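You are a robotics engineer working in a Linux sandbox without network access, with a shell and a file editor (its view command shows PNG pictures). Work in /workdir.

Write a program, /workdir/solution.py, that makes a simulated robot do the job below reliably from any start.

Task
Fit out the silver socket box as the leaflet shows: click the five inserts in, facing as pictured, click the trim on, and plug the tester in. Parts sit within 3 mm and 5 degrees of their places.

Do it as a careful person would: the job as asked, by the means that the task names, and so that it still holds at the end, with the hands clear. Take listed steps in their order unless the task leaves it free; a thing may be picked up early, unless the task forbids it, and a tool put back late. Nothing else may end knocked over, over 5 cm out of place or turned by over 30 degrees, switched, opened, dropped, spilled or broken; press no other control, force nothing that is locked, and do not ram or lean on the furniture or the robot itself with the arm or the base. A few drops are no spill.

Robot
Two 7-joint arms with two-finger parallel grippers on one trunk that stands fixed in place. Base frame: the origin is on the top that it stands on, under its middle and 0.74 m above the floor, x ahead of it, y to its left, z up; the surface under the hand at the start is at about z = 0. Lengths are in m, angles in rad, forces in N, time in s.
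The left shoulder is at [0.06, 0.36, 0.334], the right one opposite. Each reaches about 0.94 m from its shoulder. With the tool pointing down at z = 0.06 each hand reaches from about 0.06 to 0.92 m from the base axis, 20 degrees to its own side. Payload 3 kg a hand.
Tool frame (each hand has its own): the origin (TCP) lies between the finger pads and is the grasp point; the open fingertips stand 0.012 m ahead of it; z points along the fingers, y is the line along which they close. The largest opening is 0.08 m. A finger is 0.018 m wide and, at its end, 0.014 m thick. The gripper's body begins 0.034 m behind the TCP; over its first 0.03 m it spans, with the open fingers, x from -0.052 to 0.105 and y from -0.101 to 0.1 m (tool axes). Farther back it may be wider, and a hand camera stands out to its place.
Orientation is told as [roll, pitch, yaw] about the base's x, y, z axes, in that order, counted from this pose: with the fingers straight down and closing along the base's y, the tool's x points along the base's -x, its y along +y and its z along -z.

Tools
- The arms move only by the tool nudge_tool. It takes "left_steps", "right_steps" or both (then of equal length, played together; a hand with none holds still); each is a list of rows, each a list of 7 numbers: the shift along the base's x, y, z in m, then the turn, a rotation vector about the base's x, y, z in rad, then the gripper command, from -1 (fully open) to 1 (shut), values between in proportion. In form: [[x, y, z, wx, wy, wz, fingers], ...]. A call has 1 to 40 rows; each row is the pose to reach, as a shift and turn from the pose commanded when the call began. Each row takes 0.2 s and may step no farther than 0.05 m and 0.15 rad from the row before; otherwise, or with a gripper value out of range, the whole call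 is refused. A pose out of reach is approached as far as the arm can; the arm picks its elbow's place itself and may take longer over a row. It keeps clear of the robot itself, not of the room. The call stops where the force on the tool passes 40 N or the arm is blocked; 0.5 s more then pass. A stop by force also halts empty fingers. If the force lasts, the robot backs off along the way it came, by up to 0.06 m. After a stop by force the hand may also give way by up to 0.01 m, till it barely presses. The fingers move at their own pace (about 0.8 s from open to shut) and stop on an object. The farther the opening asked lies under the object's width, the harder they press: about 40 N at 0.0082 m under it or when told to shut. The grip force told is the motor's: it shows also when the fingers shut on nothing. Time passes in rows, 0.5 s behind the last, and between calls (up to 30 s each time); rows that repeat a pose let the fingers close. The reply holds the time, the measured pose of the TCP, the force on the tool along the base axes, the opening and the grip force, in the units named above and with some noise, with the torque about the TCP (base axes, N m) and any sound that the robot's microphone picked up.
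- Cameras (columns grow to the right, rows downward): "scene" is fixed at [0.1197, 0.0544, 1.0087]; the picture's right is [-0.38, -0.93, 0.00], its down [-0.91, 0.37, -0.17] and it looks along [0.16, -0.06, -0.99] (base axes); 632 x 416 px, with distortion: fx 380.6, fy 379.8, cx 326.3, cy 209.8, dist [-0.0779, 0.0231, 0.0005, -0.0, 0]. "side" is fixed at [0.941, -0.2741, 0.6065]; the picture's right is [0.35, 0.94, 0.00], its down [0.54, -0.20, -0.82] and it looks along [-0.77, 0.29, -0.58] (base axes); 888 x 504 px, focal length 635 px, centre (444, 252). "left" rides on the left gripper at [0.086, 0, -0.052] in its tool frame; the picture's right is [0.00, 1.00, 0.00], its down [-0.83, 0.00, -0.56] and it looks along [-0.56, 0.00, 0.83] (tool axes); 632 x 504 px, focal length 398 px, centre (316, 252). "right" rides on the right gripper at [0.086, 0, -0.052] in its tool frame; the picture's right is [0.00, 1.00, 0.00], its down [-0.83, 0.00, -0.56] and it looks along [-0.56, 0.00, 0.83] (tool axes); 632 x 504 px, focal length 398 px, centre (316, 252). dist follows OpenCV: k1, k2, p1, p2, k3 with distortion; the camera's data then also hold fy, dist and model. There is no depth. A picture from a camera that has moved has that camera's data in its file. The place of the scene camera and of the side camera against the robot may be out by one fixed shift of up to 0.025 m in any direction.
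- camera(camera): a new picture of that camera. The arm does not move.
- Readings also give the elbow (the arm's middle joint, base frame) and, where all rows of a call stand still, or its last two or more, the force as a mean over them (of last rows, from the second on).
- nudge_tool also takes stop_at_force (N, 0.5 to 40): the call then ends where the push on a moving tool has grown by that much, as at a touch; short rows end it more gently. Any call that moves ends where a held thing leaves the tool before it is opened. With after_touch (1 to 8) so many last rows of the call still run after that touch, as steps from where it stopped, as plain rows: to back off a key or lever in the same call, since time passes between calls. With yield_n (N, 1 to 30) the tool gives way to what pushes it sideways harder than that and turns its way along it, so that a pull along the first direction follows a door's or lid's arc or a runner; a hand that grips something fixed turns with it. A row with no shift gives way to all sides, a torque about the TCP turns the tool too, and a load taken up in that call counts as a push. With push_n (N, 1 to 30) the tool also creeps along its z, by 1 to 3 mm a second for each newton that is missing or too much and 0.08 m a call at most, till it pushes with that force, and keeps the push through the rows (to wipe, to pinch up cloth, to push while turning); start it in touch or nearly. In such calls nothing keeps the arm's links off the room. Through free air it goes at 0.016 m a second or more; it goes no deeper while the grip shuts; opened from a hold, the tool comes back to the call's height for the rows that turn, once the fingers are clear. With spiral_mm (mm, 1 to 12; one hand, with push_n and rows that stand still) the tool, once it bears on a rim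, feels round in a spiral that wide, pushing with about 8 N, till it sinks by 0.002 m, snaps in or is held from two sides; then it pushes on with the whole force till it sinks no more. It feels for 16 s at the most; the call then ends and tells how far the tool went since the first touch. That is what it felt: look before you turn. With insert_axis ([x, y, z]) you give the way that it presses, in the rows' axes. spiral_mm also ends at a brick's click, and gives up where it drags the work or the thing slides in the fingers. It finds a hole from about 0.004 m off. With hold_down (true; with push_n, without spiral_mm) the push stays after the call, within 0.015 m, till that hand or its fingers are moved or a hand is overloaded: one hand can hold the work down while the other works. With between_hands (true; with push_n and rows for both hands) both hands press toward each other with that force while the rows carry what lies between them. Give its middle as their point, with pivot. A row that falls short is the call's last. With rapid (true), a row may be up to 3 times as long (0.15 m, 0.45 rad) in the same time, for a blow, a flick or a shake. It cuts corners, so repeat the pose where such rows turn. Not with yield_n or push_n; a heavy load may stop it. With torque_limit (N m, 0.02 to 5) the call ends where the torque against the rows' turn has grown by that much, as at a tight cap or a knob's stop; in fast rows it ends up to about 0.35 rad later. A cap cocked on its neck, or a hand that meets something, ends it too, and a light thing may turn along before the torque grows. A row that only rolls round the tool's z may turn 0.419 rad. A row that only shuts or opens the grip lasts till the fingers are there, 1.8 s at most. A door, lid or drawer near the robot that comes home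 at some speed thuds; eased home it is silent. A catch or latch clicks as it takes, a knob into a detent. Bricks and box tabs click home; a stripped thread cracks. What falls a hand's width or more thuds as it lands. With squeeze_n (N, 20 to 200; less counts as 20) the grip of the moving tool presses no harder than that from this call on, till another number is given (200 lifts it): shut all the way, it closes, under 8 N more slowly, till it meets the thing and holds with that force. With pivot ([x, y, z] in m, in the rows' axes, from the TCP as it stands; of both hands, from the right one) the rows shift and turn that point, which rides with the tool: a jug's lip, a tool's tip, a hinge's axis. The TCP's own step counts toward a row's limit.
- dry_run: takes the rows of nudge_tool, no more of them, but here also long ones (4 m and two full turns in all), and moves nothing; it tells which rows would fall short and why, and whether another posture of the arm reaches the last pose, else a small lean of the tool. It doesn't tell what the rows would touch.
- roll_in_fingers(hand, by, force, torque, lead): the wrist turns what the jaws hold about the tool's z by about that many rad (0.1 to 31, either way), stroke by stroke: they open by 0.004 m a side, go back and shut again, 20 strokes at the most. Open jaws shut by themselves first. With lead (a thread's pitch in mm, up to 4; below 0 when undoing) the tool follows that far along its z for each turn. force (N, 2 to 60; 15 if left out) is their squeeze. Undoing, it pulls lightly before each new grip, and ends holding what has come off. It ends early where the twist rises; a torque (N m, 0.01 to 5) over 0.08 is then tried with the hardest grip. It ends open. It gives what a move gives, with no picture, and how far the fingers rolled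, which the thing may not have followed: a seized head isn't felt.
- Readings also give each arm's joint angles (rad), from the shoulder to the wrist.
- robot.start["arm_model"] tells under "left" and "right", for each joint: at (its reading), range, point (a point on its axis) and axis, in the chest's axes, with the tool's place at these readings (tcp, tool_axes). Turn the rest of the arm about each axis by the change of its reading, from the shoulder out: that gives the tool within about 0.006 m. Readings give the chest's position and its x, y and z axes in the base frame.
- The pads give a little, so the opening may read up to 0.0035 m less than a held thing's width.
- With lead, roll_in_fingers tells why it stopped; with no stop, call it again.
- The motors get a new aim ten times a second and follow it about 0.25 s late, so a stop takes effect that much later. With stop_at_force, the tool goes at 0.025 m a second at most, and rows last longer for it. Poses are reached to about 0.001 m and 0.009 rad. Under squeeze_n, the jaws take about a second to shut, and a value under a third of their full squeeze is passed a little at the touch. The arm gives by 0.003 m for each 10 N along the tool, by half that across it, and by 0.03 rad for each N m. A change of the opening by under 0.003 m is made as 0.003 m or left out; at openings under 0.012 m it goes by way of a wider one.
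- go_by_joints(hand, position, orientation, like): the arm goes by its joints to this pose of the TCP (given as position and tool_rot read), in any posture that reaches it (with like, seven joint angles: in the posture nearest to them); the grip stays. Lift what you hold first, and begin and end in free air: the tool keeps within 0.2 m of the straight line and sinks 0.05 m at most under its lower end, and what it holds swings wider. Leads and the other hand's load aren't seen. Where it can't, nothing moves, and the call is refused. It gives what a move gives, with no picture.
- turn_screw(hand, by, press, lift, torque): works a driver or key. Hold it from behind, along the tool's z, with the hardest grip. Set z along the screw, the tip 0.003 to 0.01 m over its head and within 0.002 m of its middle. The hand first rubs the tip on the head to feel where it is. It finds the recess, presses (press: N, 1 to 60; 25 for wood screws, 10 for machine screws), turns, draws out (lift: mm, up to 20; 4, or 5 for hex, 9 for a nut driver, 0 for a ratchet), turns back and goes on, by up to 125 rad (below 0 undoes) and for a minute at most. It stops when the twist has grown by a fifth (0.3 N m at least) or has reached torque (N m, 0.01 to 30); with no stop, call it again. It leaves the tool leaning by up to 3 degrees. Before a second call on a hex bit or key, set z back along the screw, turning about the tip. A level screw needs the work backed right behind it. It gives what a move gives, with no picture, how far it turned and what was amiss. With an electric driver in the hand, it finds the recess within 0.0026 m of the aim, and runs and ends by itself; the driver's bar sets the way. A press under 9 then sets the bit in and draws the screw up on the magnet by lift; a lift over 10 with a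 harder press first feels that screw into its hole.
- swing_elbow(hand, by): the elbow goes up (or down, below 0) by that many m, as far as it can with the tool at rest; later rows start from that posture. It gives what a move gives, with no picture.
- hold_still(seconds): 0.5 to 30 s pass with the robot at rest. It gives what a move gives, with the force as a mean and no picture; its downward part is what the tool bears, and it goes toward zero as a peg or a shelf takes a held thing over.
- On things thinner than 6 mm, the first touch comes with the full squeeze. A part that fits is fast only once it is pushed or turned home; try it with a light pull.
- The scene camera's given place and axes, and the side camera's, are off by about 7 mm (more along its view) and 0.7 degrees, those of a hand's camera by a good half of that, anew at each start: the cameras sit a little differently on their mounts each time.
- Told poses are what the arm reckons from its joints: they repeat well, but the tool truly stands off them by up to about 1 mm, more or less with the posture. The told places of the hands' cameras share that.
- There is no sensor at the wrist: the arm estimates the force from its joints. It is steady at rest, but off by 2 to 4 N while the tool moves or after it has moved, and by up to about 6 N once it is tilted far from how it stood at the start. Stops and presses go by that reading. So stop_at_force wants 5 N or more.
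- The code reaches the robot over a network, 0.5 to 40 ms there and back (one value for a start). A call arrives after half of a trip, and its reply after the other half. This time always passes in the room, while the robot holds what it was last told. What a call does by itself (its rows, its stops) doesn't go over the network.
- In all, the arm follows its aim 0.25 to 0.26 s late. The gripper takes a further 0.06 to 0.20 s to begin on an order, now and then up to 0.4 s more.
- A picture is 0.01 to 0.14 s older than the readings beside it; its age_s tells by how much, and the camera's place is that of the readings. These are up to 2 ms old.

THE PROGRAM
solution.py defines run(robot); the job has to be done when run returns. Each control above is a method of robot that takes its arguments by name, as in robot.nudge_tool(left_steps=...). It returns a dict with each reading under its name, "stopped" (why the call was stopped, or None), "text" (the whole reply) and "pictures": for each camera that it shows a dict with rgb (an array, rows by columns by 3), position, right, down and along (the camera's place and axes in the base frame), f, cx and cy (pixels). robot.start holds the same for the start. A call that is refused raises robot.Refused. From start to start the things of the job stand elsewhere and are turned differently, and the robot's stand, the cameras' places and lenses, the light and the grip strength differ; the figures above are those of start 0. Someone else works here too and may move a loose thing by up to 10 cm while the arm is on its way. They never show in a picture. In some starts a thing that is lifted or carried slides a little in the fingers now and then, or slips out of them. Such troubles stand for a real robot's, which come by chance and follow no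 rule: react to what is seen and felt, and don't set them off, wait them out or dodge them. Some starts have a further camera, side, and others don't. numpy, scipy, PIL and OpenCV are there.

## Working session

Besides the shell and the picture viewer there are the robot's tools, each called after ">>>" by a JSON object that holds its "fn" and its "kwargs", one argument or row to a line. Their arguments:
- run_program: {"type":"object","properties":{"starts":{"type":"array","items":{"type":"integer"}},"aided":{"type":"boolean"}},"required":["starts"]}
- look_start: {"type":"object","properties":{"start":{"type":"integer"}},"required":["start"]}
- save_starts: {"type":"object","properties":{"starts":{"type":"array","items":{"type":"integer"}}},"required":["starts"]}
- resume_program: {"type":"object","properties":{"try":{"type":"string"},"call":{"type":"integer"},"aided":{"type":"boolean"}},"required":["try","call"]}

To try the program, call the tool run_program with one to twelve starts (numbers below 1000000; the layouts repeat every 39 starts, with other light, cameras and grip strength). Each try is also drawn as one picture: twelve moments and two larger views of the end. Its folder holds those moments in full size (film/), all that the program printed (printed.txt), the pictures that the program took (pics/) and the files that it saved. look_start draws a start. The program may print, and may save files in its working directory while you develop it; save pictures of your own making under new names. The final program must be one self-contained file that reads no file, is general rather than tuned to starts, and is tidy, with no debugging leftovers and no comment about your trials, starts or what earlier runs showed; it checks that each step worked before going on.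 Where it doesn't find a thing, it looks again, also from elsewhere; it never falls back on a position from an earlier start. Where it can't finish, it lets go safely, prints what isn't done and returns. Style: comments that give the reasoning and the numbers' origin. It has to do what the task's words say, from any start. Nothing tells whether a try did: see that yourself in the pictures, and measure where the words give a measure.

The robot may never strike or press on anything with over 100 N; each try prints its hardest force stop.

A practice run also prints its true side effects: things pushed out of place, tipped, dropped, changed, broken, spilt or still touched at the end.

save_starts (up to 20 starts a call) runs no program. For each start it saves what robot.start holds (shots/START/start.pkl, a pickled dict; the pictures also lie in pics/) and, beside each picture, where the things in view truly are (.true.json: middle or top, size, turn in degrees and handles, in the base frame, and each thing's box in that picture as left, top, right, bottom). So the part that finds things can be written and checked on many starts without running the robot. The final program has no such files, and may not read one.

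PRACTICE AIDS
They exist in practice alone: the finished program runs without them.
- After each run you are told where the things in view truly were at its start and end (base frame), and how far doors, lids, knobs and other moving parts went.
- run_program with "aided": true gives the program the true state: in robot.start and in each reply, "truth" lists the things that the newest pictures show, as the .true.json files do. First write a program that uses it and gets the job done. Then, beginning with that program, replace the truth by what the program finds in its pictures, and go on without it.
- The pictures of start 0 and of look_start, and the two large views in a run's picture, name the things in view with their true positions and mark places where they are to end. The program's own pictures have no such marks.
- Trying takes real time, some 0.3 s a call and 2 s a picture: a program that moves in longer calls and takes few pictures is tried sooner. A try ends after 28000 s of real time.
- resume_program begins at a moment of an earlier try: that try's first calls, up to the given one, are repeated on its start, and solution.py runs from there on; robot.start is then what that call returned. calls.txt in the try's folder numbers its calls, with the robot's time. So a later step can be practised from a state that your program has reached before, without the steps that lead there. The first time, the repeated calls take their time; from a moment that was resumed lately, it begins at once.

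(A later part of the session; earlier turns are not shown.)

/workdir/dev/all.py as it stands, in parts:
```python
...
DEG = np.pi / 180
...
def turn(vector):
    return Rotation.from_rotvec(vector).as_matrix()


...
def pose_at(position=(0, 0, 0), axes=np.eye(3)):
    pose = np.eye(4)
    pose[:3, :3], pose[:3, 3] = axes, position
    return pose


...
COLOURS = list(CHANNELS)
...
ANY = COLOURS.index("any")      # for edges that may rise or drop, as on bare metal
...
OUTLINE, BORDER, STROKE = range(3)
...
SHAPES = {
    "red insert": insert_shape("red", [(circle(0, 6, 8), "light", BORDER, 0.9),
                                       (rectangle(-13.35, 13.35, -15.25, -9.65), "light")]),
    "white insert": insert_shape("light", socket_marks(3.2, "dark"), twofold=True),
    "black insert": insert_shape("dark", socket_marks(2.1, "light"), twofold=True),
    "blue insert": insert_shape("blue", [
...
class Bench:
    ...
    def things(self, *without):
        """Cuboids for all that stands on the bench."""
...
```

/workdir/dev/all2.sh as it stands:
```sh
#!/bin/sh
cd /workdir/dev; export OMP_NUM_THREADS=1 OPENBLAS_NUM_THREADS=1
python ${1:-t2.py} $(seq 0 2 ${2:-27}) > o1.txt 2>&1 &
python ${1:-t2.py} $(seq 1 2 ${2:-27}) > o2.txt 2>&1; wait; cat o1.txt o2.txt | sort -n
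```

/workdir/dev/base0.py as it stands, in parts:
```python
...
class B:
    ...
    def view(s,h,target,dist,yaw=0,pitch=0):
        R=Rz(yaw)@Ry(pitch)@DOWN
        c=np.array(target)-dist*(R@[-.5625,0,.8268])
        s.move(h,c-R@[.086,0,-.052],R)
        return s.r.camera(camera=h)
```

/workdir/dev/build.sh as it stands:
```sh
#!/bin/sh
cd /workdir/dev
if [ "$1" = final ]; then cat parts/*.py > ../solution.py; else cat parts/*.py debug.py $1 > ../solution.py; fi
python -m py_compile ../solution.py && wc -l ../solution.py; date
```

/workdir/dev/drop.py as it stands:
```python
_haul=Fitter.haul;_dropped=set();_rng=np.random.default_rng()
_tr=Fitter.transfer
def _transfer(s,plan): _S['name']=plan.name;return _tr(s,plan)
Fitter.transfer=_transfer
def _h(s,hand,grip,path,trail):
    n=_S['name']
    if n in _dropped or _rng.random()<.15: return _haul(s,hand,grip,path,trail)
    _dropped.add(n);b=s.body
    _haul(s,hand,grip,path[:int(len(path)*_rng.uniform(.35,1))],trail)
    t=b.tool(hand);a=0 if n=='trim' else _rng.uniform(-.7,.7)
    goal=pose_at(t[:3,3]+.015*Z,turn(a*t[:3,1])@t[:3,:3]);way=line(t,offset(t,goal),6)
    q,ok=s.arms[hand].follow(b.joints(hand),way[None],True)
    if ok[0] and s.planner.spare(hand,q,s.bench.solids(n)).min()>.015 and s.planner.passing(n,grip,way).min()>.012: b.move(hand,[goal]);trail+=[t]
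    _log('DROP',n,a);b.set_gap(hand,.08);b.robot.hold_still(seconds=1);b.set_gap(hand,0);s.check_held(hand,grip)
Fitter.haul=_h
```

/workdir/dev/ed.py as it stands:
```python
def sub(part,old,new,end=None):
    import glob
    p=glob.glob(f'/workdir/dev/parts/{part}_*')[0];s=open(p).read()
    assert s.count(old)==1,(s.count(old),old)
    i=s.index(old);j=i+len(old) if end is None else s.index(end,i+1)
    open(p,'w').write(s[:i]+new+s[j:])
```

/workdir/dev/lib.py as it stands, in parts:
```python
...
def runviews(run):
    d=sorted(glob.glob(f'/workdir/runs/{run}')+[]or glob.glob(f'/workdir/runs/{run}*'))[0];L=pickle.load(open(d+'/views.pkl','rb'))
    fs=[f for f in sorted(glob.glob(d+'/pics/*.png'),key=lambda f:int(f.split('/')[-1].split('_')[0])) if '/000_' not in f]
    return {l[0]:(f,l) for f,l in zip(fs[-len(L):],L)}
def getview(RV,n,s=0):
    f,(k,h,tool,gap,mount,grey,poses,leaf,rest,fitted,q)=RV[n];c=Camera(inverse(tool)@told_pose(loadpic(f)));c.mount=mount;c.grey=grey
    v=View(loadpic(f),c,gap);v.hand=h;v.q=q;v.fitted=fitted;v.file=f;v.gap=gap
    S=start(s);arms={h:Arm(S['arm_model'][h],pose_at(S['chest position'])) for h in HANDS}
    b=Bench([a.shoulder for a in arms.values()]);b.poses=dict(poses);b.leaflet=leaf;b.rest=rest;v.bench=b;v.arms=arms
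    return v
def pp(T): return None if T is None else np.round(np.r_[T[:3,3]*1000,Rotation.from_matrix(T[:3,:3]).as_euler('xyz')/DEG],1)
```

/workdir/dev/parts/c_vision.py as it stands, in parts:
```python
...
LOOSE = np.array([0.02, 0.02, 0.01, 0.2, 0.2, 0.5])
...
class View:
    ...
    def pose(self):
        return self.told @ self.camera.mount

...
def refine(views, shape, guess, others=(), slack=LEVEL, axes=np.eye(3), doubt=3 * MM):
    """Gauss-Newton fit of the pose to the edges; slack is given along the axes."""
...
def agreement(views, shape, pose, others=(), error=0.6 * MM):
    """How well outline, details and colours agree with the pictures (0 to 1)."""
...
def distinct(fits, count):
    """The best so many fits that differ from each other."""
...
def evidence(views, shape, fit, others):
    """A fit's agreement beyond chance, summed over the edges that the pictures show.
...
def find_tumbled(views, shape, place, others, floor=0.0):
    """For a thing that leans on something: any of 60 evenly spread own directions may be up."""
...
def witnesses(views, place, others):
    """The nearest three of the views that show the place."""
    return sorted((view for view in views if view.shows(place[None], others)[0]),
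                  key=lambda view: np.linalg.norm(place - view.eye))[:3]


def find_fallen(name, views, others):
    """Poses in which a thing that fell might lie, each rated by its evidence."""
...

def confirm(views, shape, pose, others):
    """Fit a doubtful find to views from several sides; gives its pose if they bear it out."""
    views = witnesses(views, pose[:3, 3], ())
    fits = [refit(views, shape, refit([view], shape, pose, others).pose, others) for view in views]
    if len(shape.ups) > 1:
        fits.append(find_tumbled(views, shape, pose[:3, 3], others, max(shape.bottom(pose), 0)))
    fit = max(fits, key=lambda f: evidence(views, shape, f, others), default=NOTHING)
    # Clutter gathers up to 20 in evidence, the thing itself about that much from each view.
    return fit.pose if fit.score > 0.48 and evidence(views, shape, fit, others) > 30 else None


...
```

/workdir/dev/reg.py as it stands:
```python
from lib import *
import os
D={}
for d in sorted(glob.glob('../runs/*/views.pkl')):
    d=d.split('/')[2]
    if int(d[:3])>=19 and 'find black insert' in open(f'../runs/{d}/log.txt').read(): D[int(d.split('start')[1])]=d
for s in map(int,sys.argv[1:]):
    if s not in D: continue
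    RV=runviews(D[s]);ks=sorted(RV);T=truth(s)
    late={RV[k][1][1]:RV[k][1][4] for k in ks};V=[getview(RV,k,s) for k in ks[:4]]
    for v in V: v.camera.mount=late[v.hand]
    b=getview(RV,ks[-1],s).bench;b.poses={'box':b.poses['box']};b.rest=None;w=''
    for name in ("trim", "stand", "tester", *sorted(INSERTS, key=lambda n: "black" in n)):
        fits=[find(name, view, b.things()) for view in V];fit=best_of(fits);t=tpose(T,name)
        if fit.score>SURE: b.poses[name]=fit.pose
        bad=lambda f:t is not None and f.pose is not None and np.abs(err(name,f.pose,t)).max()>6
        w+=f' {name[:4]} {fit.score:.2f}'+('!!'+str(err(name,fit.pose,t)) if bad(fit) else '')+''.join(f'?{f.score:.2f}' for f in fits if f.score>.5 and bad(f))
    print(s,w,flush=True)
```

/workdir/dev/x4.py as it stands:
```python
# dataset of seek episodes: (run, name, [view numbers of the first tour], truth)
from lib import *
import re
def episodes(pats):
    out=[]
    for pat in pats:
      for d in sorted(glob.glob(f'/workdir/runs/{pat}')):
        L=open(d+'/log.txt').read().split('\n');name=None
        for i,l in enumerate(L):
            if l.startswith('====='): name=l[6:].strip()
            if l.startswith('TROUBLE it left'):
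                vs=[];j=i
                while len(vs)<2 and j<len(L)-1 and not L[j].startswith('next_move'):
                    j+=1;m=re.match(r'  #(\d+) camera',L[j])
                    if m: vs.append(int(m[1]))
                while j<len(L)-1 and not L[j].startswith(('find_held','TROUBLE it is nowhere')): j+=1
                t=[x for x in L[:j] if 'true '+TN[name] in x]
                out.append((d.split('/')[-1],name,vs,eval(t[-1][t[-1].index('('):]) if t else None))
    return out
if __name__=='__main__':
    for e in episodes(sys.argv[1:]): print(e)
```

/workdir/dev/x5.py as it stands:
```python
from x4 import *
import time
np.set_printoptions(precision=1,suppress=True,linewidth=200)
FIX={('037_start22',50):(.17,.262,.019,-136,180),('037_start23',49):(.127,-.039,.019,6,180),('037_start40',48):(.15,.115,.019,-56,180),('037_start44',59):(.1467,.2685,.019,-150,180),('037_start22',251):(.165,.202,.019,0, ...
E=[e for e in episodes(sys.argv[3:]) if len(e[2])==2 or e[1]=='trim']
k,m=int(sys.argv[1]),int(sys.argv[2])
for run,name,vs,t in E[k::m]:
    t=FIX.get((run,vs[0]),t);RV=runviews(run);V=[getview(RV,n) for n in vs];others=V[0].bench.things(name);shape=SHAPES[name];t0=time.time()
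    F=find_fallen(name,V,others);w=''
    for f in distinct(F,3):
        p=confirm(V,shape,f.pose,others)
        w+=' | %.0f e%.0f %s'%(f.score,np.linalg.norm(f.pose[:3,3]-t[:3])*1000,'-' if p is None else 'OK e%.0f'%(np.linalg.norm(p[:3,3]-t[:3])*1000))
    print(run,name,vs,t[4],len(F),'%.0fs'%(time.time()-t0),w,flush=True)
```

View /workdir/v/a.png

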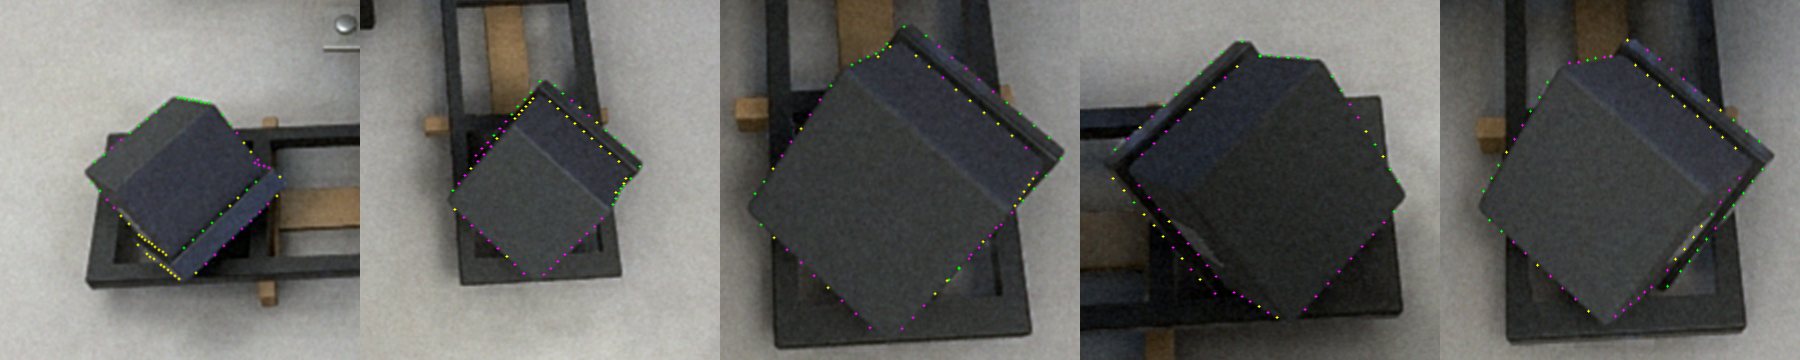

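```bash
cd /workdir/dev; cp parts/c_vision.py c_before.py; cat > e.py <<'E'
from ed import sub
sub('c','''    response = np.where((edges["kind"] == STROKE)[:, None], np.gradient(drop, 0.5, axis=1),
                        np.where((edges["colour"] == ANY)[:, None],
                                 np.sqrt((slopes ** 2).mean(2)), drop))
''','''    # Before another dark thing, a dark one may as well be the lighter of the two.
    gloom = cv2.dilate(profile.mean(2), np.ones((1, 11))) < 0.55
    either = (edges["colour"] == ANY)[:, None] | gloom & (edges["kind"] == OUTLINE)[:, None]
    response = np.where((edges["kind"] == STROKE)[:, None], np.gradient(drop, 0.5, axis=1),
                        np.where(either, np.sqrt((slopes ** 2).mean(2)) * (1 + GG * gloom), drop))
''')
E
python e.py; cat > x7.py <<'E'
import lib
from lib import *
np.set_printoptions(precision=1,suppress=True,linewidth=200)
RV=runviews('037_start24');V=[getview(RV,n) for n in sorted(RV) if n>130];name='black insert';others=V[0].bench.things(name);shape=SHAPES[name]
t=np.array([.391,-.239,.036]);W=witnesses(V,t,others)
for lib.GG in (0,.5,1):
    f=refine(W,shape,pose_at(t,turn(135*DEG*Z)@turn(137*DEG*X)),others,LOOSE)
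    print(f.score,pp(f.pose),evidence(W,shape,f,others),np.array([agreement([v],shape,f.pose,others) for v in V[:2]+W])*100)
    for vs in (V[:2],W):
        f=find_tumbled(vs,shape,t,others);print('  ',f.score,pp(f.pose),evidence(vs,shape,f,others),np.arccos(f.pose[2,2])/DEG)
E
python x7.py
```

```text
0.8590566510201996 [ 391.1 -239.4   36.   136.4   -2.2  137.2] 119.6381233183227 [80.7 77.9 87.1 82.3 83.6]
   0.41047275491006396 [ 396.8 -246.1   29.2  162.   -40.1   16.1] 16.239494971779404 136.68540054471887
   0.4448730315899436 [ 397.1 -234.2   32.2 -158.7  -15.6  -51.3] 27.960495096859123 153.79875659988517
0.8900008663722478 [ 391.1 -239.4   36.   136.3   -2.1  137.2] 126.26018540366103 [81.5 80.7 88.9 86.3 87. ]
   0.468233627109223 [ 396.  -246.5   28.3  162.   -38.4   17. ] 24.730343185055784 138.15211462955276
   0.5295930263695464 [ 383.2 -248.8   28.8 -176.4  -15.4 -178.3] 45.459419221170194 164.22746075436297
0.8994203531691976 [ 391.1 -239.4   36.   136.3   -2.1  137.2] 128.27595557820825 [81.5 81.7 89.3 87.3 88.3]
   0.5337525748687596 [ 396.1 -246.5   28.2  161.8  -38.6   16.6] 34.361628505707664 137.9882083155863
   0.5692013440072378 [ 381.1 -245.6   29.8  161.6  -12.     2.8] 53.84026880144756 158.15345839886533
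```

```bash
cd /workdir/dev; cat > e.py <<'E'
from ed import sub
sub('c',' * (1 + GG * gloom), drop))',', drop))')
sub('c','''    # Before another dark thing, a dark one may as well be the lighter of the two.
    gloom = cv2.dilate(profile.mean(2), np.ones((1, 11))) < 0.55
    either = (edges["colour"] == ANY)[:, None] | gloom & (edges["kind"] == OUTLINE)[:, None]
''','''    either = (edges["colour"] == ANY)[:, None] | (edges["kind"] == OUTLINE)[:, None] & gloom(profile, 1, 11)
''')
sub('c','''Match = namedtuple(''','''def gloom(rgb, *size):
    """Where all within that size is dark. There a thing may be lighter or darker than its ground."""
    return cv2.dilate(rgb.mean(2), np.ones(size)) < 0.55


Match = namedtuple(''')
sub('c','''        steepness = np.hypot(*slopes) + 1e-6
''','''        steepness = np.hypot(*slopes) + 1e-6
        either = (colour == ANY) | (COLOURS[colour] == "dark") & gloom(plan, 3, 3)
''')
sub('c','drop = np.abs(drop) if colour == ANY else drop','drop = np.where(either, np.abs(drop), drop)')
E
python e.py; sed -i 's/for lib.GG in (0,.5,1)/for _ in (0,)/' x7.py; python x7.py
```

```text
0.8590566507639158 [ 391.1 -239.4   36.   136.4   -2.2  137.2] 119.638123263478 [80.7 77.9 87.1 82.3 83.6]
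   0.8387399680231058 [ 391.  -239.7   36.2  137.2   -2.3  137.1] 78.65603533137345 137.18608641581335
   0.8591118430250567 [ 391.1 -239.4   36.   136.4   -2.2  137.2] 119.64993440736215 136.31390844876208
```

```bash
cd /workdir/dev; cat w7.py; (./all2.sh reg.py > reg.txt; (OMP_NUM_THREADS=1 python x5.py 0 2 '03[5-7]*' > p1.txt 2>&1 & OMP_NUM_THREADS=1 python x5.py 1 2 '03[5-7]*' > p2.txt 2>&1; wait)); cat reg.txt p1.txt p2.txt
```

```text
from w1 import *
def sequences(runs):
    for d in sorted(sum([glob.glob(f'/workdir/runs/{r}*') for r in runs],[])):
        run=d.split('/')[-1];RV=runviews(run);n=None;truth={};last={};cur=None
        for l in open(d+'/log.txt'):
            m=re.match(r'  #(\d+) camera',l)
            if m: n=int(m[1])
            m=re.match(r' +true (.*?) (\(.*)',l)
            if m: truth[m[1]]=eval(m[2])
            m=re.match(r'(?:refit|find) (.*?) (?:False )?(\d\.\d+) \[(.*?)\]',l)
            if m and float(m[2])>.5: a=np.array(m[3].split(),float);last[m[1]]=n,pose_at(a[:3]/1000,Rotation.from_euler('xyz',a[3:],degrees=True).as_matrix())
            if l.startswith(('next_move','make_room','=====')):
                if cur: yield cur
                cur=None
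            m=re.match(r'find_held (.*?) (\d\.\d+)',l)
            if m:
                if m[1] not in last: continue
                if cur is None: cur=dict(run=run,name=m[1],RV=RV,first=last[m[1]],views=[])
                cur['views'].append((n,truth.get(TN[m[1]]),float(m[2])))
        if cur: yield cur
def tilt(name,p): return np.degrees(np.arccos(np.clip(p[2,2],-1,1)))
if __name__=='__main__':
  E=[]
  for s in sequences(sys.argv[1:]):
    name=s['name'];v=getview(s['RV'],s['first'][0]);f=refit([v],SHAPES[name],s['first'][1],v.bench.things(name));pose=f.pose;hold=None;out=[];bad=0
    for n,t,sc in s['views']:
        v=getview(s['RV'],n);others=Solids(v.bench.things(name)).near(v.tool[:3,3],.1).cuboids
        held=hold is not None
        if hold is None: hold=inverse(pose)@v.tool
        f=find_held(v,HELD[name],hold,others,held);d=offset(inverse(hold),inverse(v.tool)@f.pose);hold=inverse(f.pose)@v.tool
        c=f.pose[:3,3]-(.01*f.pose[:3,2] if name=='tester' else 0);e=(c-t[:3])*1000;et=tilt(name,f.pose)-t[4]
        out.append(f'#{n} {sc:.2f}>{f.score:.2f} sw{d[4]/DEG:.1f} e{np.round(e,1)} et{et:.1f}');bad|=abs(et)>1.4 or abs(d[4])>DEG or f.score<.55;E.append([f.score-sc,abs(et)])
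    if bad: print(s['run'],name,*out,sep=' | ')
  print(len(E),np.mean(E,0))
Still running in the background as job /tmp/bash_jobs.1000/f2b7b5c072f1 (pid 10273).
```

```bash
cd /workdir/dev; grep '!!\|?' reg.txt; cat p1.txt p2.txt; cat mkres.py sn1.py
```

```text
8  trim 0.98 stan 0.87 test 0.87 red  0.96 whit 0.76 blue 0.90 gree 0.90 blac 0.89?0.51
11  trim 0.97 stan 0.73 test 0.76!![  3.3  -3.3  -4.5 -13.   -0.6  -0.4]?0.62?0.76?0.58 red  0.95 whit 0.87 blue 0.88 gree 0.88 blac 0.88
19  trim 0.97?0.81 stan 0.88 test 0.82 red  0.95 whit 0.91 blue 0.90 gree 0.94 blac 0.95
27  trim 0.96 stan 0.72 test 0.48!![  1.9   0.7 -16.7  12.1 -64.9 -87.4] red  0.93 whit 0.89 blue 0.83 gree 0.95 blac 0.90
035_start12 trim [216] 0 3 9s  | 112 e0 OK e0 | 78 e1 OK e2 | 33 e27 OK e27
036_start6 white insert [73, 75] 86 9 31s  | 80 e2 OK e2 | 11 e237 - | 7 e209 -
037_start22 red insert [166, 168] 86 4 24s  | 108 e1 OK e1 | 16 e270 - | -1 e183 -
037_start22 white insert [296, 298] 86 10 49s  | 110 e1 OK e1 | 14 e220 - | 13 e207 -
037_start22 green insert [492, 495] 86 7 38s  | 61 e1 OK e1 | 61 e1 OK e1 | 21 e212 -
037_start23 red insert [49, 51] 180 4 27s  | 68 e1 OK e1 | 35 e225 - | 20 e225 -
037_start23 black insert [272, 274] 161 6 34s  | 47 e2 OK e2 | 34 e20 OK e2 | 16 e182 -
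037_start23 green insert [524, 526] 81 6 41s  | 99 e1 OK e2 | 27 e86 - | 27 e56 -
037_start24 black insert [131, 133] 137 4 30s  | 79 e1 OK e1 | 32 e191 OK e191 | 29 e97 OK e96
037_start26 white insert [135, 137] 86 10 50s  | 80 e1 OK e1 | 39 e177 - | 11 e199 -
037_start40 white insert [152, 154] 32 10 46s  | 106 e2 OK e2 | 106 e2 OK e2 | 37 e163 -
037_start40 green insert [295, 297] 86 5 27s  | 48 e1 OK e1 | 6 e198 - | -0 e209 -
037_start47 white insert [101, 103] 0 8 42s  | 89 e2 OK e2 | 65 e2 OK e2 | 33 e333 -
037_start47 green insert [279, 281] 180 4 29s  | 79 e0 OK e0 | 11 e263 - | 5 e127 -
037_start50 white insert [92, 94] 37 12 49s  | 113 e1 OK e1 | 112 e1 OK e1 | 59 e168 -
037_start50 green insert [267, 269] 180 5 34s  | 70 e2 OK e2 | 47 e302 - | 25 e267 OK e268
036_start0 white insert [75, 77] 86 12 44s  | 85 e1 OK e1 | 21 e88 - | 17 e63 -
037_start22 red insert [50, 52] 180 6 34s  | 77 e1 OK e1 | 14 e298 - | 11 e135 -
037_start22 white insert [251, 253] 180 13 58s  | 60 e1 OK e1 | 20 e8 OK e1 | 15 e242 -
037_start22 black insert [359, 361] 86 4 31s  | 78 e1 OK e1 | 29 e151 OK e148 | 17 e198 -
037_start22 trim [583] 167 3 9s  | 93 e1 OK e1 | 31 e68 OK e64
037_start23 white insert [173, 175] 180 11 47s  | 81 e1 OK e1 | 44 e232 - | 18 e179 -
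037_start23 blue insert [415, 417] 148 5 32s  | 84 e2 OK e2 | 38 e92 - | 20 e104 -
037_start24 red insert [48, 50] 44 8 45s  | 120 e1 OK e1 | 3 e319 - | 2 e61 -
037_start26 red insert [47, 49] 180 5 28s  | 82 e1 OK e1 | 20 e220 - | 11 e178 -
037_start40 red insert [48, 50] 180 4 28s  | 70 e1 OK e1 | 23 e263 - | 10 e312 -
037_start40 blue insert [243, 245] 0 7 39s  | 79 e2 OK e2 | 54 e158 - | 6 e205 -
037_start44 red insert [59, 61] 180 5 34s  | 85 e0 OK e0 | 16 e230 - | 13 e353 -
037_start47 black insert [157, 159] 86 4 33s  | 82 e1 OK e1 | 22 e365 - | 3 e257 -
037_start47 trim [365] 167 3 9s  | 114 e1 OK e1 | -61 e60 -
037_start50 blue insert [192, 194] 143 7 45s  | 81 e1 OK e1 | 81 e1 OK e1 | 19 e51 -
037_start50 trim [358] 13 3 10s  | 68 e5 OK e1 | 16 e96 - | 15 e9 OK e2
# mkres.py run camcall snippet.py -> res.py (restores the state stored at that camera call, then runs snippet(f))
import sys,glob,pickle,base64
d=glob.glob(f'/workdir/runs/{sys.argv[1]}*')[0];L=pickle.load(open(d+'/views.pkl','rb'));n=int(sys.argv[2])
L=[l for l in L if l[0]<=n];cams={l[1]:(l[4].tolist(),l[5].tolist()) for l in L};l=L[-1]
st=dict(cams=cams,poses={k:v.tolist() for k,v in l[6].items()},leaf=l[7].tolist(),rest=l[8].tolist(),fitted=l[9])
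open('/workdir/dev/res.py','w').write(f'''
_ST={st!r}
{open(sys.argv[3]).read()}
def _run(robot):
    f=Fitter(robot)
    for h,(m,g) in _ST['cams'].items(): f.body.cameras[h].mount=np.array(m);f.body.cameras[h].grey=np.array(g,np.float32)
    f.bench.poses={{k:np.array(v) for k,v in _ST['poses'].items()}};f.bench.leaflet=np.array(_ST['leaf']);f.bench.rest=np.array(_ST['rest']);f.fitted=_ST['fitted']
    for h in HANDS: f.body.asked_gap[h]=f.body.gap(h)
    snippet(f)
''')
def snippet(f):
    b=f.body;h='right';b.asked_gap[h]=0;rg=np.random.default_rng(0);t=b.tool(h);t[:3,3]=(.3004,-.0252,.083)
    grip=Grip(inverse(pose_at((.3,-.025,.063),FACING))@t,.045,.06,0)
    for k in range(14):
        b.move(h,[shifted(b.tool(h),(.083-b.tool(h)[2,3])*Z)],.003)
        a=rg.uniform(0,6.3);r=rg.uniform(1,3)*MM;_log('TRY',r*1000,a)
        b.move(h,[shifted(t,(r*np.cos(a),r*np.sin(a),0))])
        grip=f.between_pads('black insert',h,grip)[0]
        if not b.lower(h,.070,10):
            b.wiggle(h);b.lower(h,.070,10)
```

```bash
cd /workdir/dev; cat > x8.py <<'E'
from x4 import *
import lib
np.set_printoptions(precision=1,suppress=True,linewidth=200)
src=open('parts/c_vision.py').read();src=src[src.index('def confirm'):src.index('    # Clutter gathers')]+'    return fit,evidence(views,shape,fit,others),[agreement([v],shape,fit.pose,others) for v in views]\n'
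exec(src,lib.__dict__)
C=[('037_start24','black insert',[131,133]),('037_start50','green insert',[267,269]),('037_start22','black insert',[359,361]),('037_start22','trim',[583]),('037_start23','black insert',[272,274]),('037_start40','green insert',[295,297]),('035_start12','trim',[216]),('037_start40','blue insert',[243,245])]
for run,name,vs in C[int(sys.argv[1])::2]:
    RV=runviews(run);V=[getview(RV,n) for n in vs];others=V[0].bench.things(name);shape=SHAPES[name]
    for f in distinct(find_fallen(name,V,others),3):
        fit,ev,each=lib.confirm(V,shape,f.pose,others);print(run,name,'%.2f %.0f'%(fit.score,ev),np.array(each)*100,pp(fit.pose))
E
(OMP_NUM_THREADS=1 python x8.py 0 > p1.txt 2>&1 & OMP_NUM_THREADS=1 python x8.py 1 > p2.txt 2>&1; wait); cat p1.txt p2.txt
```

```text
037_start24 black insert 0.84 79 [82.2 83.5] [ 391.  -239.7   36.2  137.3   -2.4  137.1]
037_start24 black insert 0.53 33 [25.7 77.3] [ 379.9  -48.6   38.6 -139.6   11.3   13. ]
037_start24 black insert 0.51 32 [71.7 26.7] [ 358.5 -148.7   42.6 -163.5   58.4 -158.6]
037_start22 black insert 0.86 78 [78.  90.1] [ 437.7 -114.7   21.6   86.1    0.    62.6]
037_start22 black insert 0.54 34 [27.9 76.9] [387.7  25.   29.2 144.3   5.6  -5.6]
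037_start22 black insert 0.52 10 [56.2 44.6] [302.4  17.9  57.6 172.6   1.9 179.1]
037_start23 black insert 0.72 54 [65.5 76.4] [ 310.   -64.9   26.4 -159.1   -0.9  -74.1]
037_start23 black insert 0.67 47 [62.3 70.2] [310.2 -63.6  25.1 161.3  -6.6 107.4]
037_start23 black insert 0.50 16 [49.7] [337.1 113.7  47.6 139.5 -37.1 121.5]
035_start12 trim 0.93 112 [92.6] [412.4 139.9  16.2  -0.    0.1  66.7]
035_start12 trim 0.78 80 [78.4] [ 411.8  140.2   14.4   38.    -0.4 -113.4]
035_start12 trim 0.52 34 [52.1] [403.  147.1  40.1  -6.4  -2.6  67.9]
037_start50 green insert 0.78 70 [87.7 66.9] [ 109.2    5.3   19.  -179.9   -0.  -165.3]
037_start50 green insert 0.49 19 [53.4 41.9] [ 411.4  -41.8   20.9 -158.3   -6.3   17.5]
037_start50 green insert 0.55 37 [53.4 55.3] [ 365.1   92.    25.9  146.1    4.  -163.2]
037_start22 trim 0.96 117 [95.8] [378.6 108.1  11.7 -13.4   0.1  86.4]
037_start22 trim 0.51 33 [50.7] [367.3  59.3  50.  -11.8  -1.   86.6]
037_start40 green insert 0.69 48 [81.3 59.4] [ 174.2  230.6   21.6   86.1    0.  -119.9]
037_start40 green insert 0.53 11 [52.2 52.4] [ 297.9   82.4   59.1 -179.7   13.   -90. ]
037_start40 green insert 0.30 0 [30.2] [ 93.9  51.3  88.4  55.9 -25.1   7.6]
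037_start40 blue insert 0.77 79 [80.8 71. ] [ 305.2   63.5   70.    -0.    -0.  -129.3]
037_start40 blue insert 0.45 22 [20.  65.1] [ 407.9  182.7   42.8 -145.5  -15.2  -18.2]
037_start40 blue insert 0.52 6 [51.9] [103.4  31.5  76.1  -8.6 -51.1  19.4]
```

```bash
cd /workdir/dev; cat > e.py <<'E'
from ed import sub
sub('c','''    # Clutter gathers up to 20 in evidence, the thing itself about that much from each view.
    return fit.pose if fit.score > 0.48 and''','''    # With so many poses to choose from, dark clutter can agree by up to 0.55.
    return fit.pose if fit.score > 0.6 and''')
E
python e.py; ./build.sh drop.py
```

```text
2196 ../solution.py
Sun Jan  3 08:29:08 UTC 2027
```

>>> {"fn": "run_program", "kwargs": {
  "starts": [22,24,26,44,47,50,41,42],
  "aided": true
}}

```text
start 22: the program crashed; ended at 1066 s after 369 calls; force stops 0; side effects: none; picture: runs/038_start22/film.png
truly, at the start (base frame, m): red breaker insert middle [0.147, -0.071, 0.019], turned 90.0 degrees; white socket insert middle [0.138, 0.038, 0.019], turned -51.0 degrees; black socket insert middle [0.471, -0.212, 0.019], turned -40.0 degrees; blue charger insert middle [0.161, 0.153, 0.019], turned 145.0 degrees; green network insert middle [0.396, 0.306, 0.019], turned -61.0 degrees; black trim frame middle [0.393, 0.084, 0.016], turned -98.0 degrees; yellow socket tester middle [0.245, 0.027, 0.018], turned -21.0 degrees; socket box leaflet middle [0.668, 0.18, 0.133], turned -97.0 degrees; trim rest middle [0.393, 0.084, 0.006], turned -98.0 degrees; tester stand middle [0.245, -0.095, 0.013], turned -90.0 degrees
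truly, at the end (base frame, m): red breaker insert middle [0.3, 0.229, 0.031], turned -90.0 degrees; white socket insert middle [0.3, 0.177, 0.031], turned -90.0 degrees; black socket insert middle [0.374, -0.026, 0.027], turned -101.0 degrees; blue charger insert middle [0.158, 0.154, 0.019], turned 146.0 degrees; green network insert middle [0.396, 0.306, 0.019], turned -61.0 degrees; black trim frame middle [0.39, 0.076, 0.016], turned -98.0 degrees; yellow socket tester middle [0.149, 0.031, 0.018], turned 0.0 degrees; trim rest middle [0.393, 0.084, 0.006], turned -98.0 degrees; tester stand middle [0.245, -0.095, 0.013], turned -90.0 degrees; socket box leaflet middle [0.668, 0.18, 0.133], turned -97.0 degrees
red insert: it left the fingers
red insert: it cannot be made out between the fingers
white insert: it left the fingers
white insert: things do not lie as they did
black insert: it left the fingers
black insert: things do not lie as they did
black insert: things do not lie as they did
black insert: no way to take it
black insert: it is nowhere to be seen
Traceback (most recent call last):
  File "solution.py", line 2179, in run
    try: _run(_Spy(robot))
         ~~~~^^^^^^^^^^^^^
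  File "solution.py", line 2110, in run
    fitter.fit(name)
    ~~~~~~~~~~^^^^^^
  File "solution.py", line 2175, in _f
    def _f(s,n): _log('=====',n);return _fit(s,n)
                                        ~~~~^^^^^
  File "solution.py", line 1838, in fit
    self.seek_lost()
    ~~~~~~~~~~~~~~^^
  File "solution.py", line 1788, in seek_lost
    pose = self.seek(name, nearby)
  File "solution.py", line 1803, in seek
    for _, guess in distinct([fit for fit in find_fallen(name, views, others) if fit.score > 8], 3):
                                             ~~~~~~~~~~~^^^^^^^^^^^^^^^^^^^^^
  File "solution.py", line 2151, in f
    t=_time.process_time();r=old(*a,**k);_log(name,show(r,*a),'(%.1fs)'%(_time.process_time()-t));return r
                             ~~~^^^^^^^^
  File "solution.py", line 891, in find_fallen
    for place in spots(views, colours, others, 0.1, floor + 0.025):
                 ~~~~~^^^^^^^^^^^^^^^^^^^^^^^^^^^^^^^^^^^^^^^^^^^^
  File "solution.py", line 695, in spots
    plan = np.fmin.reduce(plans)
ValueError: zero-size array to reduction operation fmin which has no identity

start 24: the program crashed; ended at 429 s after 168 calls; force stops 0; side effects: none; picture: runs/038_start24/film.png
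truly, at the start (base frame, m): red breaker insert middle [0.322, -0.312, 0.019], turned 90.0 degrees; white socket insert middle [0.204, 0.005, 0.019], turned 9.0 degrees; black socket insert middle [0.416, -0.399, 0.019], turned -177.0 degrees; blue charger insert middle [0.378, 0.236, 0.019], turned 2.0 degrees; green network insert middle [0.188, 0.259, 0.019], turned -26.0 degrees; black trim frame middle [0.384, -0.134, 0.016], turned -87.0 degrees; yellow socket tester middle [0.234, -0.124, 0.018], turned -166.0 degrees; socket box leaflet middle [0.682, 0.059, 0.133], turned -87.0 degrees; trim rest middle [0.384, -0.134, 0.006], turned -87.0 degrees; tester stand middle [0.245, -0.245, 0.013], turned -90.0 degrees
truly, at the end (base frame, m): red breaker insert middle [0.3, 0.079, 0.031], turned -90.0 degrees; white socket insert middle [0.097, 0.164, 0.022], turned 29.0 degrees; black socket insert middle [0.416, -0.399, 0.019], turned -177.0 degrees; blue charger insert middle [0.378, 0.236, 0.019], turned 2.0 degrees; green network insert middle [0.188, 0.259, 0.019], turned -26.0 degrees; black trim frame middle [0.384, -0.134, 0.016], turned -87.0 degrees; yellow socket tester middle [0.234, -0.124, 0.018], turned -166.0 degrees; tester stand middle [0.245, -0.245, 0.013], turned -90.0 degrees
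red insert: it left the fingers
white insert: it left the fingers
white insert: it is nowhere to be seen
Traceback (most recent call last):
  File "solution.py", line 2179, in run
    try: _run(_Spy(robot))
         ~~~~^^^^^^^^^^^^^
  File "solution.py", line 2110, in run
    fitter.fit(name)
    ~~~~~~~~~~^^^^^^
  File "solution.py", line 2175, in _f
    def _f(s,n): _log('=====',n);return _fit(s,n)
                                        ~~~~^^^^^
  File "solution.py", line 1838, in fit
    self.seek_lost()
    ~~~~~~~~~~~~~~^^
  File "solution.py", line 1788, in seek_lost
    pose = self.seek(name, nearby)
  File "solution.py", line 1803, in seek
    for _, guess in distinct([fit for fit in find_fallen(name, views, others) if fit.score > 8], 3):
                                             ~~~~~~~~~~~^^^^^^^^^^^^^^^^^^^^^
  File "solution.py", line 2151, in f
    t=_time.process_time();r=old(*a,**k);_log(name,show(r,*a),'(%.1fs)'%(_time.process_time()-t));return r
                             ~~~^^^^^^^^
  File "solution.py", line 891, in find_fallen
    for place in spots(views, colours, others, 0.1, floor + 0.025):
                 ~~~~~^^^^^^^^^^^^^^^^^^^^^^^^^^^^^^^^^^^^^^^^^^^^
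  File "solution.py", line 695, in spots
    plan = np.fmin.reduce(plans)
ValueError: zero-size array to reduction operation fmin which has no identity

start 26: the program ran to its end; ended at 1150 s after 511 calls; force stops 0; side effects: none; picture: runs/038_start26/film.png
truly, at the start (base frame, m): red breaker insert middle [0.162, -0.232, 0.019], turned 29.0 degrees; white socket insert middle [0.144, 0.102, 0.019], turned 59.0 degrees; black socket insert middle [0.356, -0.176, 0.019], turned -136.0 degrees; blue charger insert middle [0.451, 0.333, 0.019], turned -160.0 degrees; green network insert middle [0.222, 0.27, 0.019], turned -133.0 degrees; black trim frame middle [0.439, 0.013, 0.016], turned -99.0 degrees; yellow socket tester middle [0.241, -0.331, 0.018], turned 137.0 degrees; socket box leaflet middle [0.647, 0.003, 0.133], turned -87.0 degrees; trim rest middle [0.439, 0.013, 0.006], turned -99.0 degrees; tester stand middle [0.245, -0.145, 0.013], turned -90.0 degrees
truly, at the end (base frame, m): red breaker insert middle [0.3, 0.179, 0.031], turned -90.0 degrees; white socket insert middle [0.3, 0.127, 0.031], turned 90.0 degrees; black socket insert middle [0.3, 0.075, 0.031], turned -90.0 degrees; blue charger insert middle [0.3, 0.023, 0.031], turned -90.0 degrees; green network insert middle [0.3, -0.029, 0.031], turned -90.0 degrees; black trim frame middle [0.3, 0.075, 0.046], turned -90.0 degrees; yellow socket tester middle [0.3, 0.127, 0.059], turned 90.0 degrees
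red insert: it left the fingers
white insert: it left the fingers
white insert: it left the fingers
blue insert: it left the fingers
green insert: it left the fingers
trim: it left the fingers
tester: it left the fingers
solution.py:2151: UserWarning: Gimbal lock detected. Setting third angle to zero since it is not possible to uniquely determine all angles.
  t=_time.process_time();r=old(*a,**k);_log(name,show(r,*a),'(%.1fs)'%(_time.process_time()-t));return r
All parts are fitted.

start 44: the program crashed; ended at 918 s after 373 calls; force stops 0; side effects: none; picture: runs/038_start44/film.png
truly, at the start (base frame, m): red breaker insert middle [0.237, -0.129, 0.019], turned 43.0 degrees; white socket insert middle [0.191, 0.378, 0.019], turned -178.0 degrees; black socket insert middle [0.458, 0.078, 0.019], turned 6.0 degrees; blue charger insert middle [0.361, 0.341, 0.019], turned 105.0 degrees; green network insert middle [0.294, 0.419, 0.019], turned 98.0 degrees; black trim frame middle [0.35, 0.087, 0.016], turned -97.0 degrees; yellow socket tester middle [0.101, 0.011, 0.018], turned -46.0 degrees; socket box leaflet middle [0.614, 0.274, 0.133], turned -88.0 degrees; trim rest middle [0.35, 0.087, 0.006], turned -97.0 degrees
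truly, at the end (base frame, m): red breaker insert middle [0.25, 0.279, 0.031], turned -90.0 degrees; white socket insert middle [0.25, 0.227, 0.031], turned 90.0 degrees; black socket insert middle [0.25, 0.175, 0.031], turned 90.0 degrees; blue charger insert middle [0.25, 0.123, 0.031], turned -90.0 degrees; green network insert middle [0.196, 0.459, 0.022], turned 114.0 degrees; black trim frame middle [0.357, 0.087, 0.016], turned -102.0 degrees; yellow socket tester middle [0.101, 0.011, 0.018], turned -46.0 degrees; trim rest middle [0.35, 0.087, 0.006], turned -97.0 degrees; tester stand middle [0.195, -0.045, 0.013], turned -90.0 degrees; socket box leaflet middle [0.614, 0.274, 0.133], turned -88.0 degrees
red insert: no way to carry it
red insert: it left the fingers
white insert: it left the fingers
white insert: it left the fingers
blue insert: it left the fingers
blue insert: things do not lie as they did
green insert: it is nowhere to be seen
Traceback (most recent call last):
  File "solution.py", line 2179, in run
    try: _run(_Spy(robot))
         ~~~~^^^^^^^^^^^^^
  File "solution.py", line 2110, in run
    fitter.fit(name)
    ~~~~~~~~~~^^^^^^
  File "solution.py", line 2175, in _f
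    def _f(s,n): _log('=====',n);return _fit(s,n)
                                        ~~~~^^^^^
  File "solution.py", line 1838, in fit
    self.seek_lost()
    ~~~~~~~~~~~~~~^^
  File "solution.py", line 1788, in seek_lost
    pose = self.seek(name, nearby)
  File "solution.py", line 1803, in seek
    for _, guess in distinct([fit for fit in find_fallen(name, views, others) if fit.score > 8], 3):
                                             ~~~~~~~~~~~^^^^^^^^^^^^^^^^^^^^^
  File "solution.py", line 2151, in f
    t=_time.process_time();r=old(*a,**k);_log(name,show(r,*a),'(%.1fs)'%(_time.process_time()-t));return r
                             ~~~^^^^^^^^
  File "solution.py", line 891, in find_fallen
    for place in spots(views, colours, others, 0.1, floor + 0.025):
                 ~~~~~^^^^^^^^^^^^^^^^^^^^^^^^^^^^^^^^^^^^^^^^^^^^
  File "solution.py", line 695, in spots
    plan = np.fmin.reduce(plans)
ValueError: zero-size array to reduction operation fmin which has no identity

start 47: the program ran to its end; ended at 1277 s after 531 calls; force stops 0; side effects: none; picture: runs/038_start47/film.png
truly, at the start (base frame, m): red breaker insert middle [0.193, 0.01, 0.019], turned -163.0 degrees; white socket insert middle [0.196, -0.145, 0.019], turned -1.0 degrees; black socket insert middle [0.393, -0.176, 0.019], turned 87.0 degrees; blue charger insert middle [0.262, 0.259, 0.019], turned -112.0 degrees; green network insert middle [0.083, 0.218, 0.019], turned 70.0 degrees; black trim frame middle [0.396, 0.068, 0.016], turned -85.0 degrees; yellow socket tester middle [0.09, -0.108, 0.018], turned 39.0 degrees; socket box leaflet middle [0.639, -0.001, 0.133], turned -98.0 degrees; trim rest middle [0.396, 0.068, 0.006], turned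 -85.0 degrees; tester stand middle [0.245, -0.245, 0.013], turned -90.0 degrees
truly, at the end (base frame, m): red breaker insert middle [0.3, 0.079, 0.031], turned -90.0 degrees; white socket insert middle [0.3, 0.027, 0.031], turned -90.0 degrees; black socket insert middle [0.3, -0.025, 0.031], turned -90.0 degrees; blue charger insert middle [0.3, -0.077, 0.031], turned -90.0 degrees; green network insert middle [0.3, -0.129, 0.031], turned -90.0 degrees; black trim frame middle [0.389, 0.029, 0.015], turned -86.0 degrees; yellow socket tester middle [0.09, -0.108, 0.018], turned 39.0 degrees
red insert: it left the fingers
red insert: it left the fingers
white insert: it left the fingers
white insert: things do not lie as they did
black insert: it left the fingers
black insert: things do not lie as they did
black insert: things do not lie as they did
black insert: it left the fingers
blue insert: it left the fingers
green insert: it left the fingers
green insert: it left the fingers
trim: it left the fingers
trim: no way to take it
trim: no way to take it
trim: no way to take it
trim: no way to take it
trim: no way to take it
trim: no way to take it
trim: no way to take it
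Stopped: the trim could not be fitted.
Not fitted: trim, tester

start 50: the program ran to its end; ended at 1562 s after 628 calls; force stops 0; side effects: none; picture: runs/038_start50/film.png
truly, at the start (base frame, m): red breaker insert middle [0.126, -0.089, 0.019], turned -93.0 degrees; white socket insert middle [0.523, 0.285, 0.019], turned -107.0 degrees; black socket insert middle [0.428, -0.231, 0.019], turned 175.0 degrees; blue charger insert middle [0.211, 0.124, 0.019], turned -102.0 degrees; green network insert middle [0.199, 0.252, 0.019], turned -172.0 degrees; black trim frame middle [0.39, 0.05, 0.016], turned -79.0 degrees; yellow socket tester middle [0.294, -0.209, 0.02], turned -177.0 degrees; socket box leaflet middle [0.621, 0.002, 0.133], turned -96.0 degrees; trim rest middle [0.39, 0.05, 0.006], turned -79.0 degrees; tester stand middle [0.245, -0.245, 0.013], turned -90.0 degrees
truly, at the end (base frame, m): red breaker insert middle [0.3, 0.079, 0.031], turned -90.0 degrees; white socket insert middle [0.3, 0.027, 0.031], turned -90.0 degrees; black socket insert middle [0.3, -0.025, 0.031], turned 90.0 degrees; blue charger insert middle [0.3, -0.077, 0.031], turned -90.0 degrees; green network insert middle [0.3, -0.129, 0.031], turned -90.0 degrees; black trim frame middle [0.32, -0.008, 0.054], turned -87.0 degrees; yellow socket tester middle [0.294, -0.209, 0.02], turned -177.0 degrees
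red insert: it left the fingers
white insert: things do not lie as they did
white insert: it left the fingers
black insert: things do not lie as they did
black insert: it left the fingers
black insert: it cannot be made out between the fingers
blue insert: it left the fingers
blue insert: things do not lie as they did
green insert: it left the fingers
green insert: it left the fingers
green insert: it left the fingers
green insert: it left the fingers
trim: things do not lie as they did
trim: it left the fingers
trim: no way to take it
trim: no way to take it
trim: no way to take it
trim: no way to take it
trim: no way to take it
trim: no way to take it
trim: no way to take it
Stopped: the trim could not be fitted.
Not fitted: trim, tester

start 41: the program ran to its end; ended at 1513 s after 671 calls; force stops 0; side effects: none; picture: runs/038_start41/film.png
truly, at the start (base frame, m): red breaker insert middle [0.306, -0.323, 0.019], turned 23.0 degrees; white socket insert middle [0.408, 0.28, 0.019], turned 74.0 degrees; black socket insert middle [0.111, -0.002, 0.019], turned -132.0 degrees; blue charger insert middle [0.194, 0.009, 0.019], turned -4.0 degrees; green network insert middle [0.226, 0.243, 0.019], turned -17.0 degrees; black trim frame middle [0.379, -0.007, 0.016], turned -89.0 degrees; yellow socket tester middle [0.322, -0.198, 0.018], turned -122.0 degrees; socket box leaflet middle [0.601, -0.079, 0.133], turned -95.0 degrees; trim rest middle [0.379, -0.007, 0.006], turned -89.0 degrees; keypad lock leaflet middle [0.9, -0.175, 0.133], turned 90.0 degrees
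truly, at the end (base frame, m): red breaker insert middle [0.25, 0.129, 0.031], turned -90.0 degrees; white socket insert middle [0.25, 0.077, 0.031], turned -90.0 degrees; black socket insert middle [0.25, 0.025, 0.031], turned -90.0 degrees; blue charger insert middle [0.25, -0.027, 0.031], turned -90.0 degrees; green network insert middle [0.25, -0.079, 0.031], turned -90.0 degrees; black trim frame middle [0.25, 0.025, 0.046], turned -90.0 degrees; yellow socket tester middle [0.25, 0.077, 0.059], turned -90.0 degrees
red insert: the fingers did not get round it
red insert: it left the fingers
white insert: it left the fingers
white insert: things do not lie as they did
white insert: it left the fingers
black insert: it left the fingers
blue insert: it left the fingers
blue insert: it left the fingers
blue insert: things do not lie as they did
green insert: it left the fingers
trim: it left the fingers
trim: it left the fingers
tester: it left the fingers
All parts are fitted.

start 42: the program ran to its end; ended at 1103 s after 486 calls; force stops 0; side effects: none; picture: runs/038_start42/film.png
truly, at the start (base frame, m): red breaker insert middle [0.167, -0.181, 0.019], turned -122.0 degrees; white socket insert middle [0.275, 0.291, 0.019], turned -7.0 degrees; black socket insert middle [0.044, -0.188, 0.019], turned -103.0 degrees; blue charger insert middle [0.199, 0.037, 0.019], turned -119.0 degrees; green network insert middle [0.472, 0.181, 0.019], turned 120.0 degrees; black trim frame middle [0.389, 0.026, 0.016], turned -88.0 degrees; yellow socket tester middle [0.491, -0.031, 0.018], turned -38.0 degrees; socket box leaflet middle [0.65, 0.047, 0.133], turned -87.0 degrees; tester stand middle [0.245, -0.245, 0.013], turned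 -90.0 degrees; trim rest middle [0.389, 0.026, 0.006], turned -88.0 degrees
truly, at the end (base frame, m): red breaker insert middle [0.3, 0.079, 0.031], turned -90.0 degrees; white socket insert middle [0.3, 0.027, 0.031], turned -90.0 degrees; black socket insert middle [0.3, -0.025, 0.031], turned -90.0 degrees; blue charger insert middle [0.3, -0.077, 0.031], turned -90.0 degrees; green network insert middle [0.3, -0.129, 0.031], turned -90.0 degrees; black trim frame middle [0.3, -0.025, 0.046], turned -90.0 degrees; yellow socket tester middle [0.3, 0.027, 0.059], turned -90.0 degrees
white insert: it left the fingers
black insert: it left the fingers
blue insert: it left the fingers
blue insert: it left the fingers
blue insert: it left the fingers
blue insert: things do not lie as they did
green insert: it left the fingers
green insert: things do not lie as they did
trim: it left the fingers
tester: it left the fingers
All parts are fitted.
```

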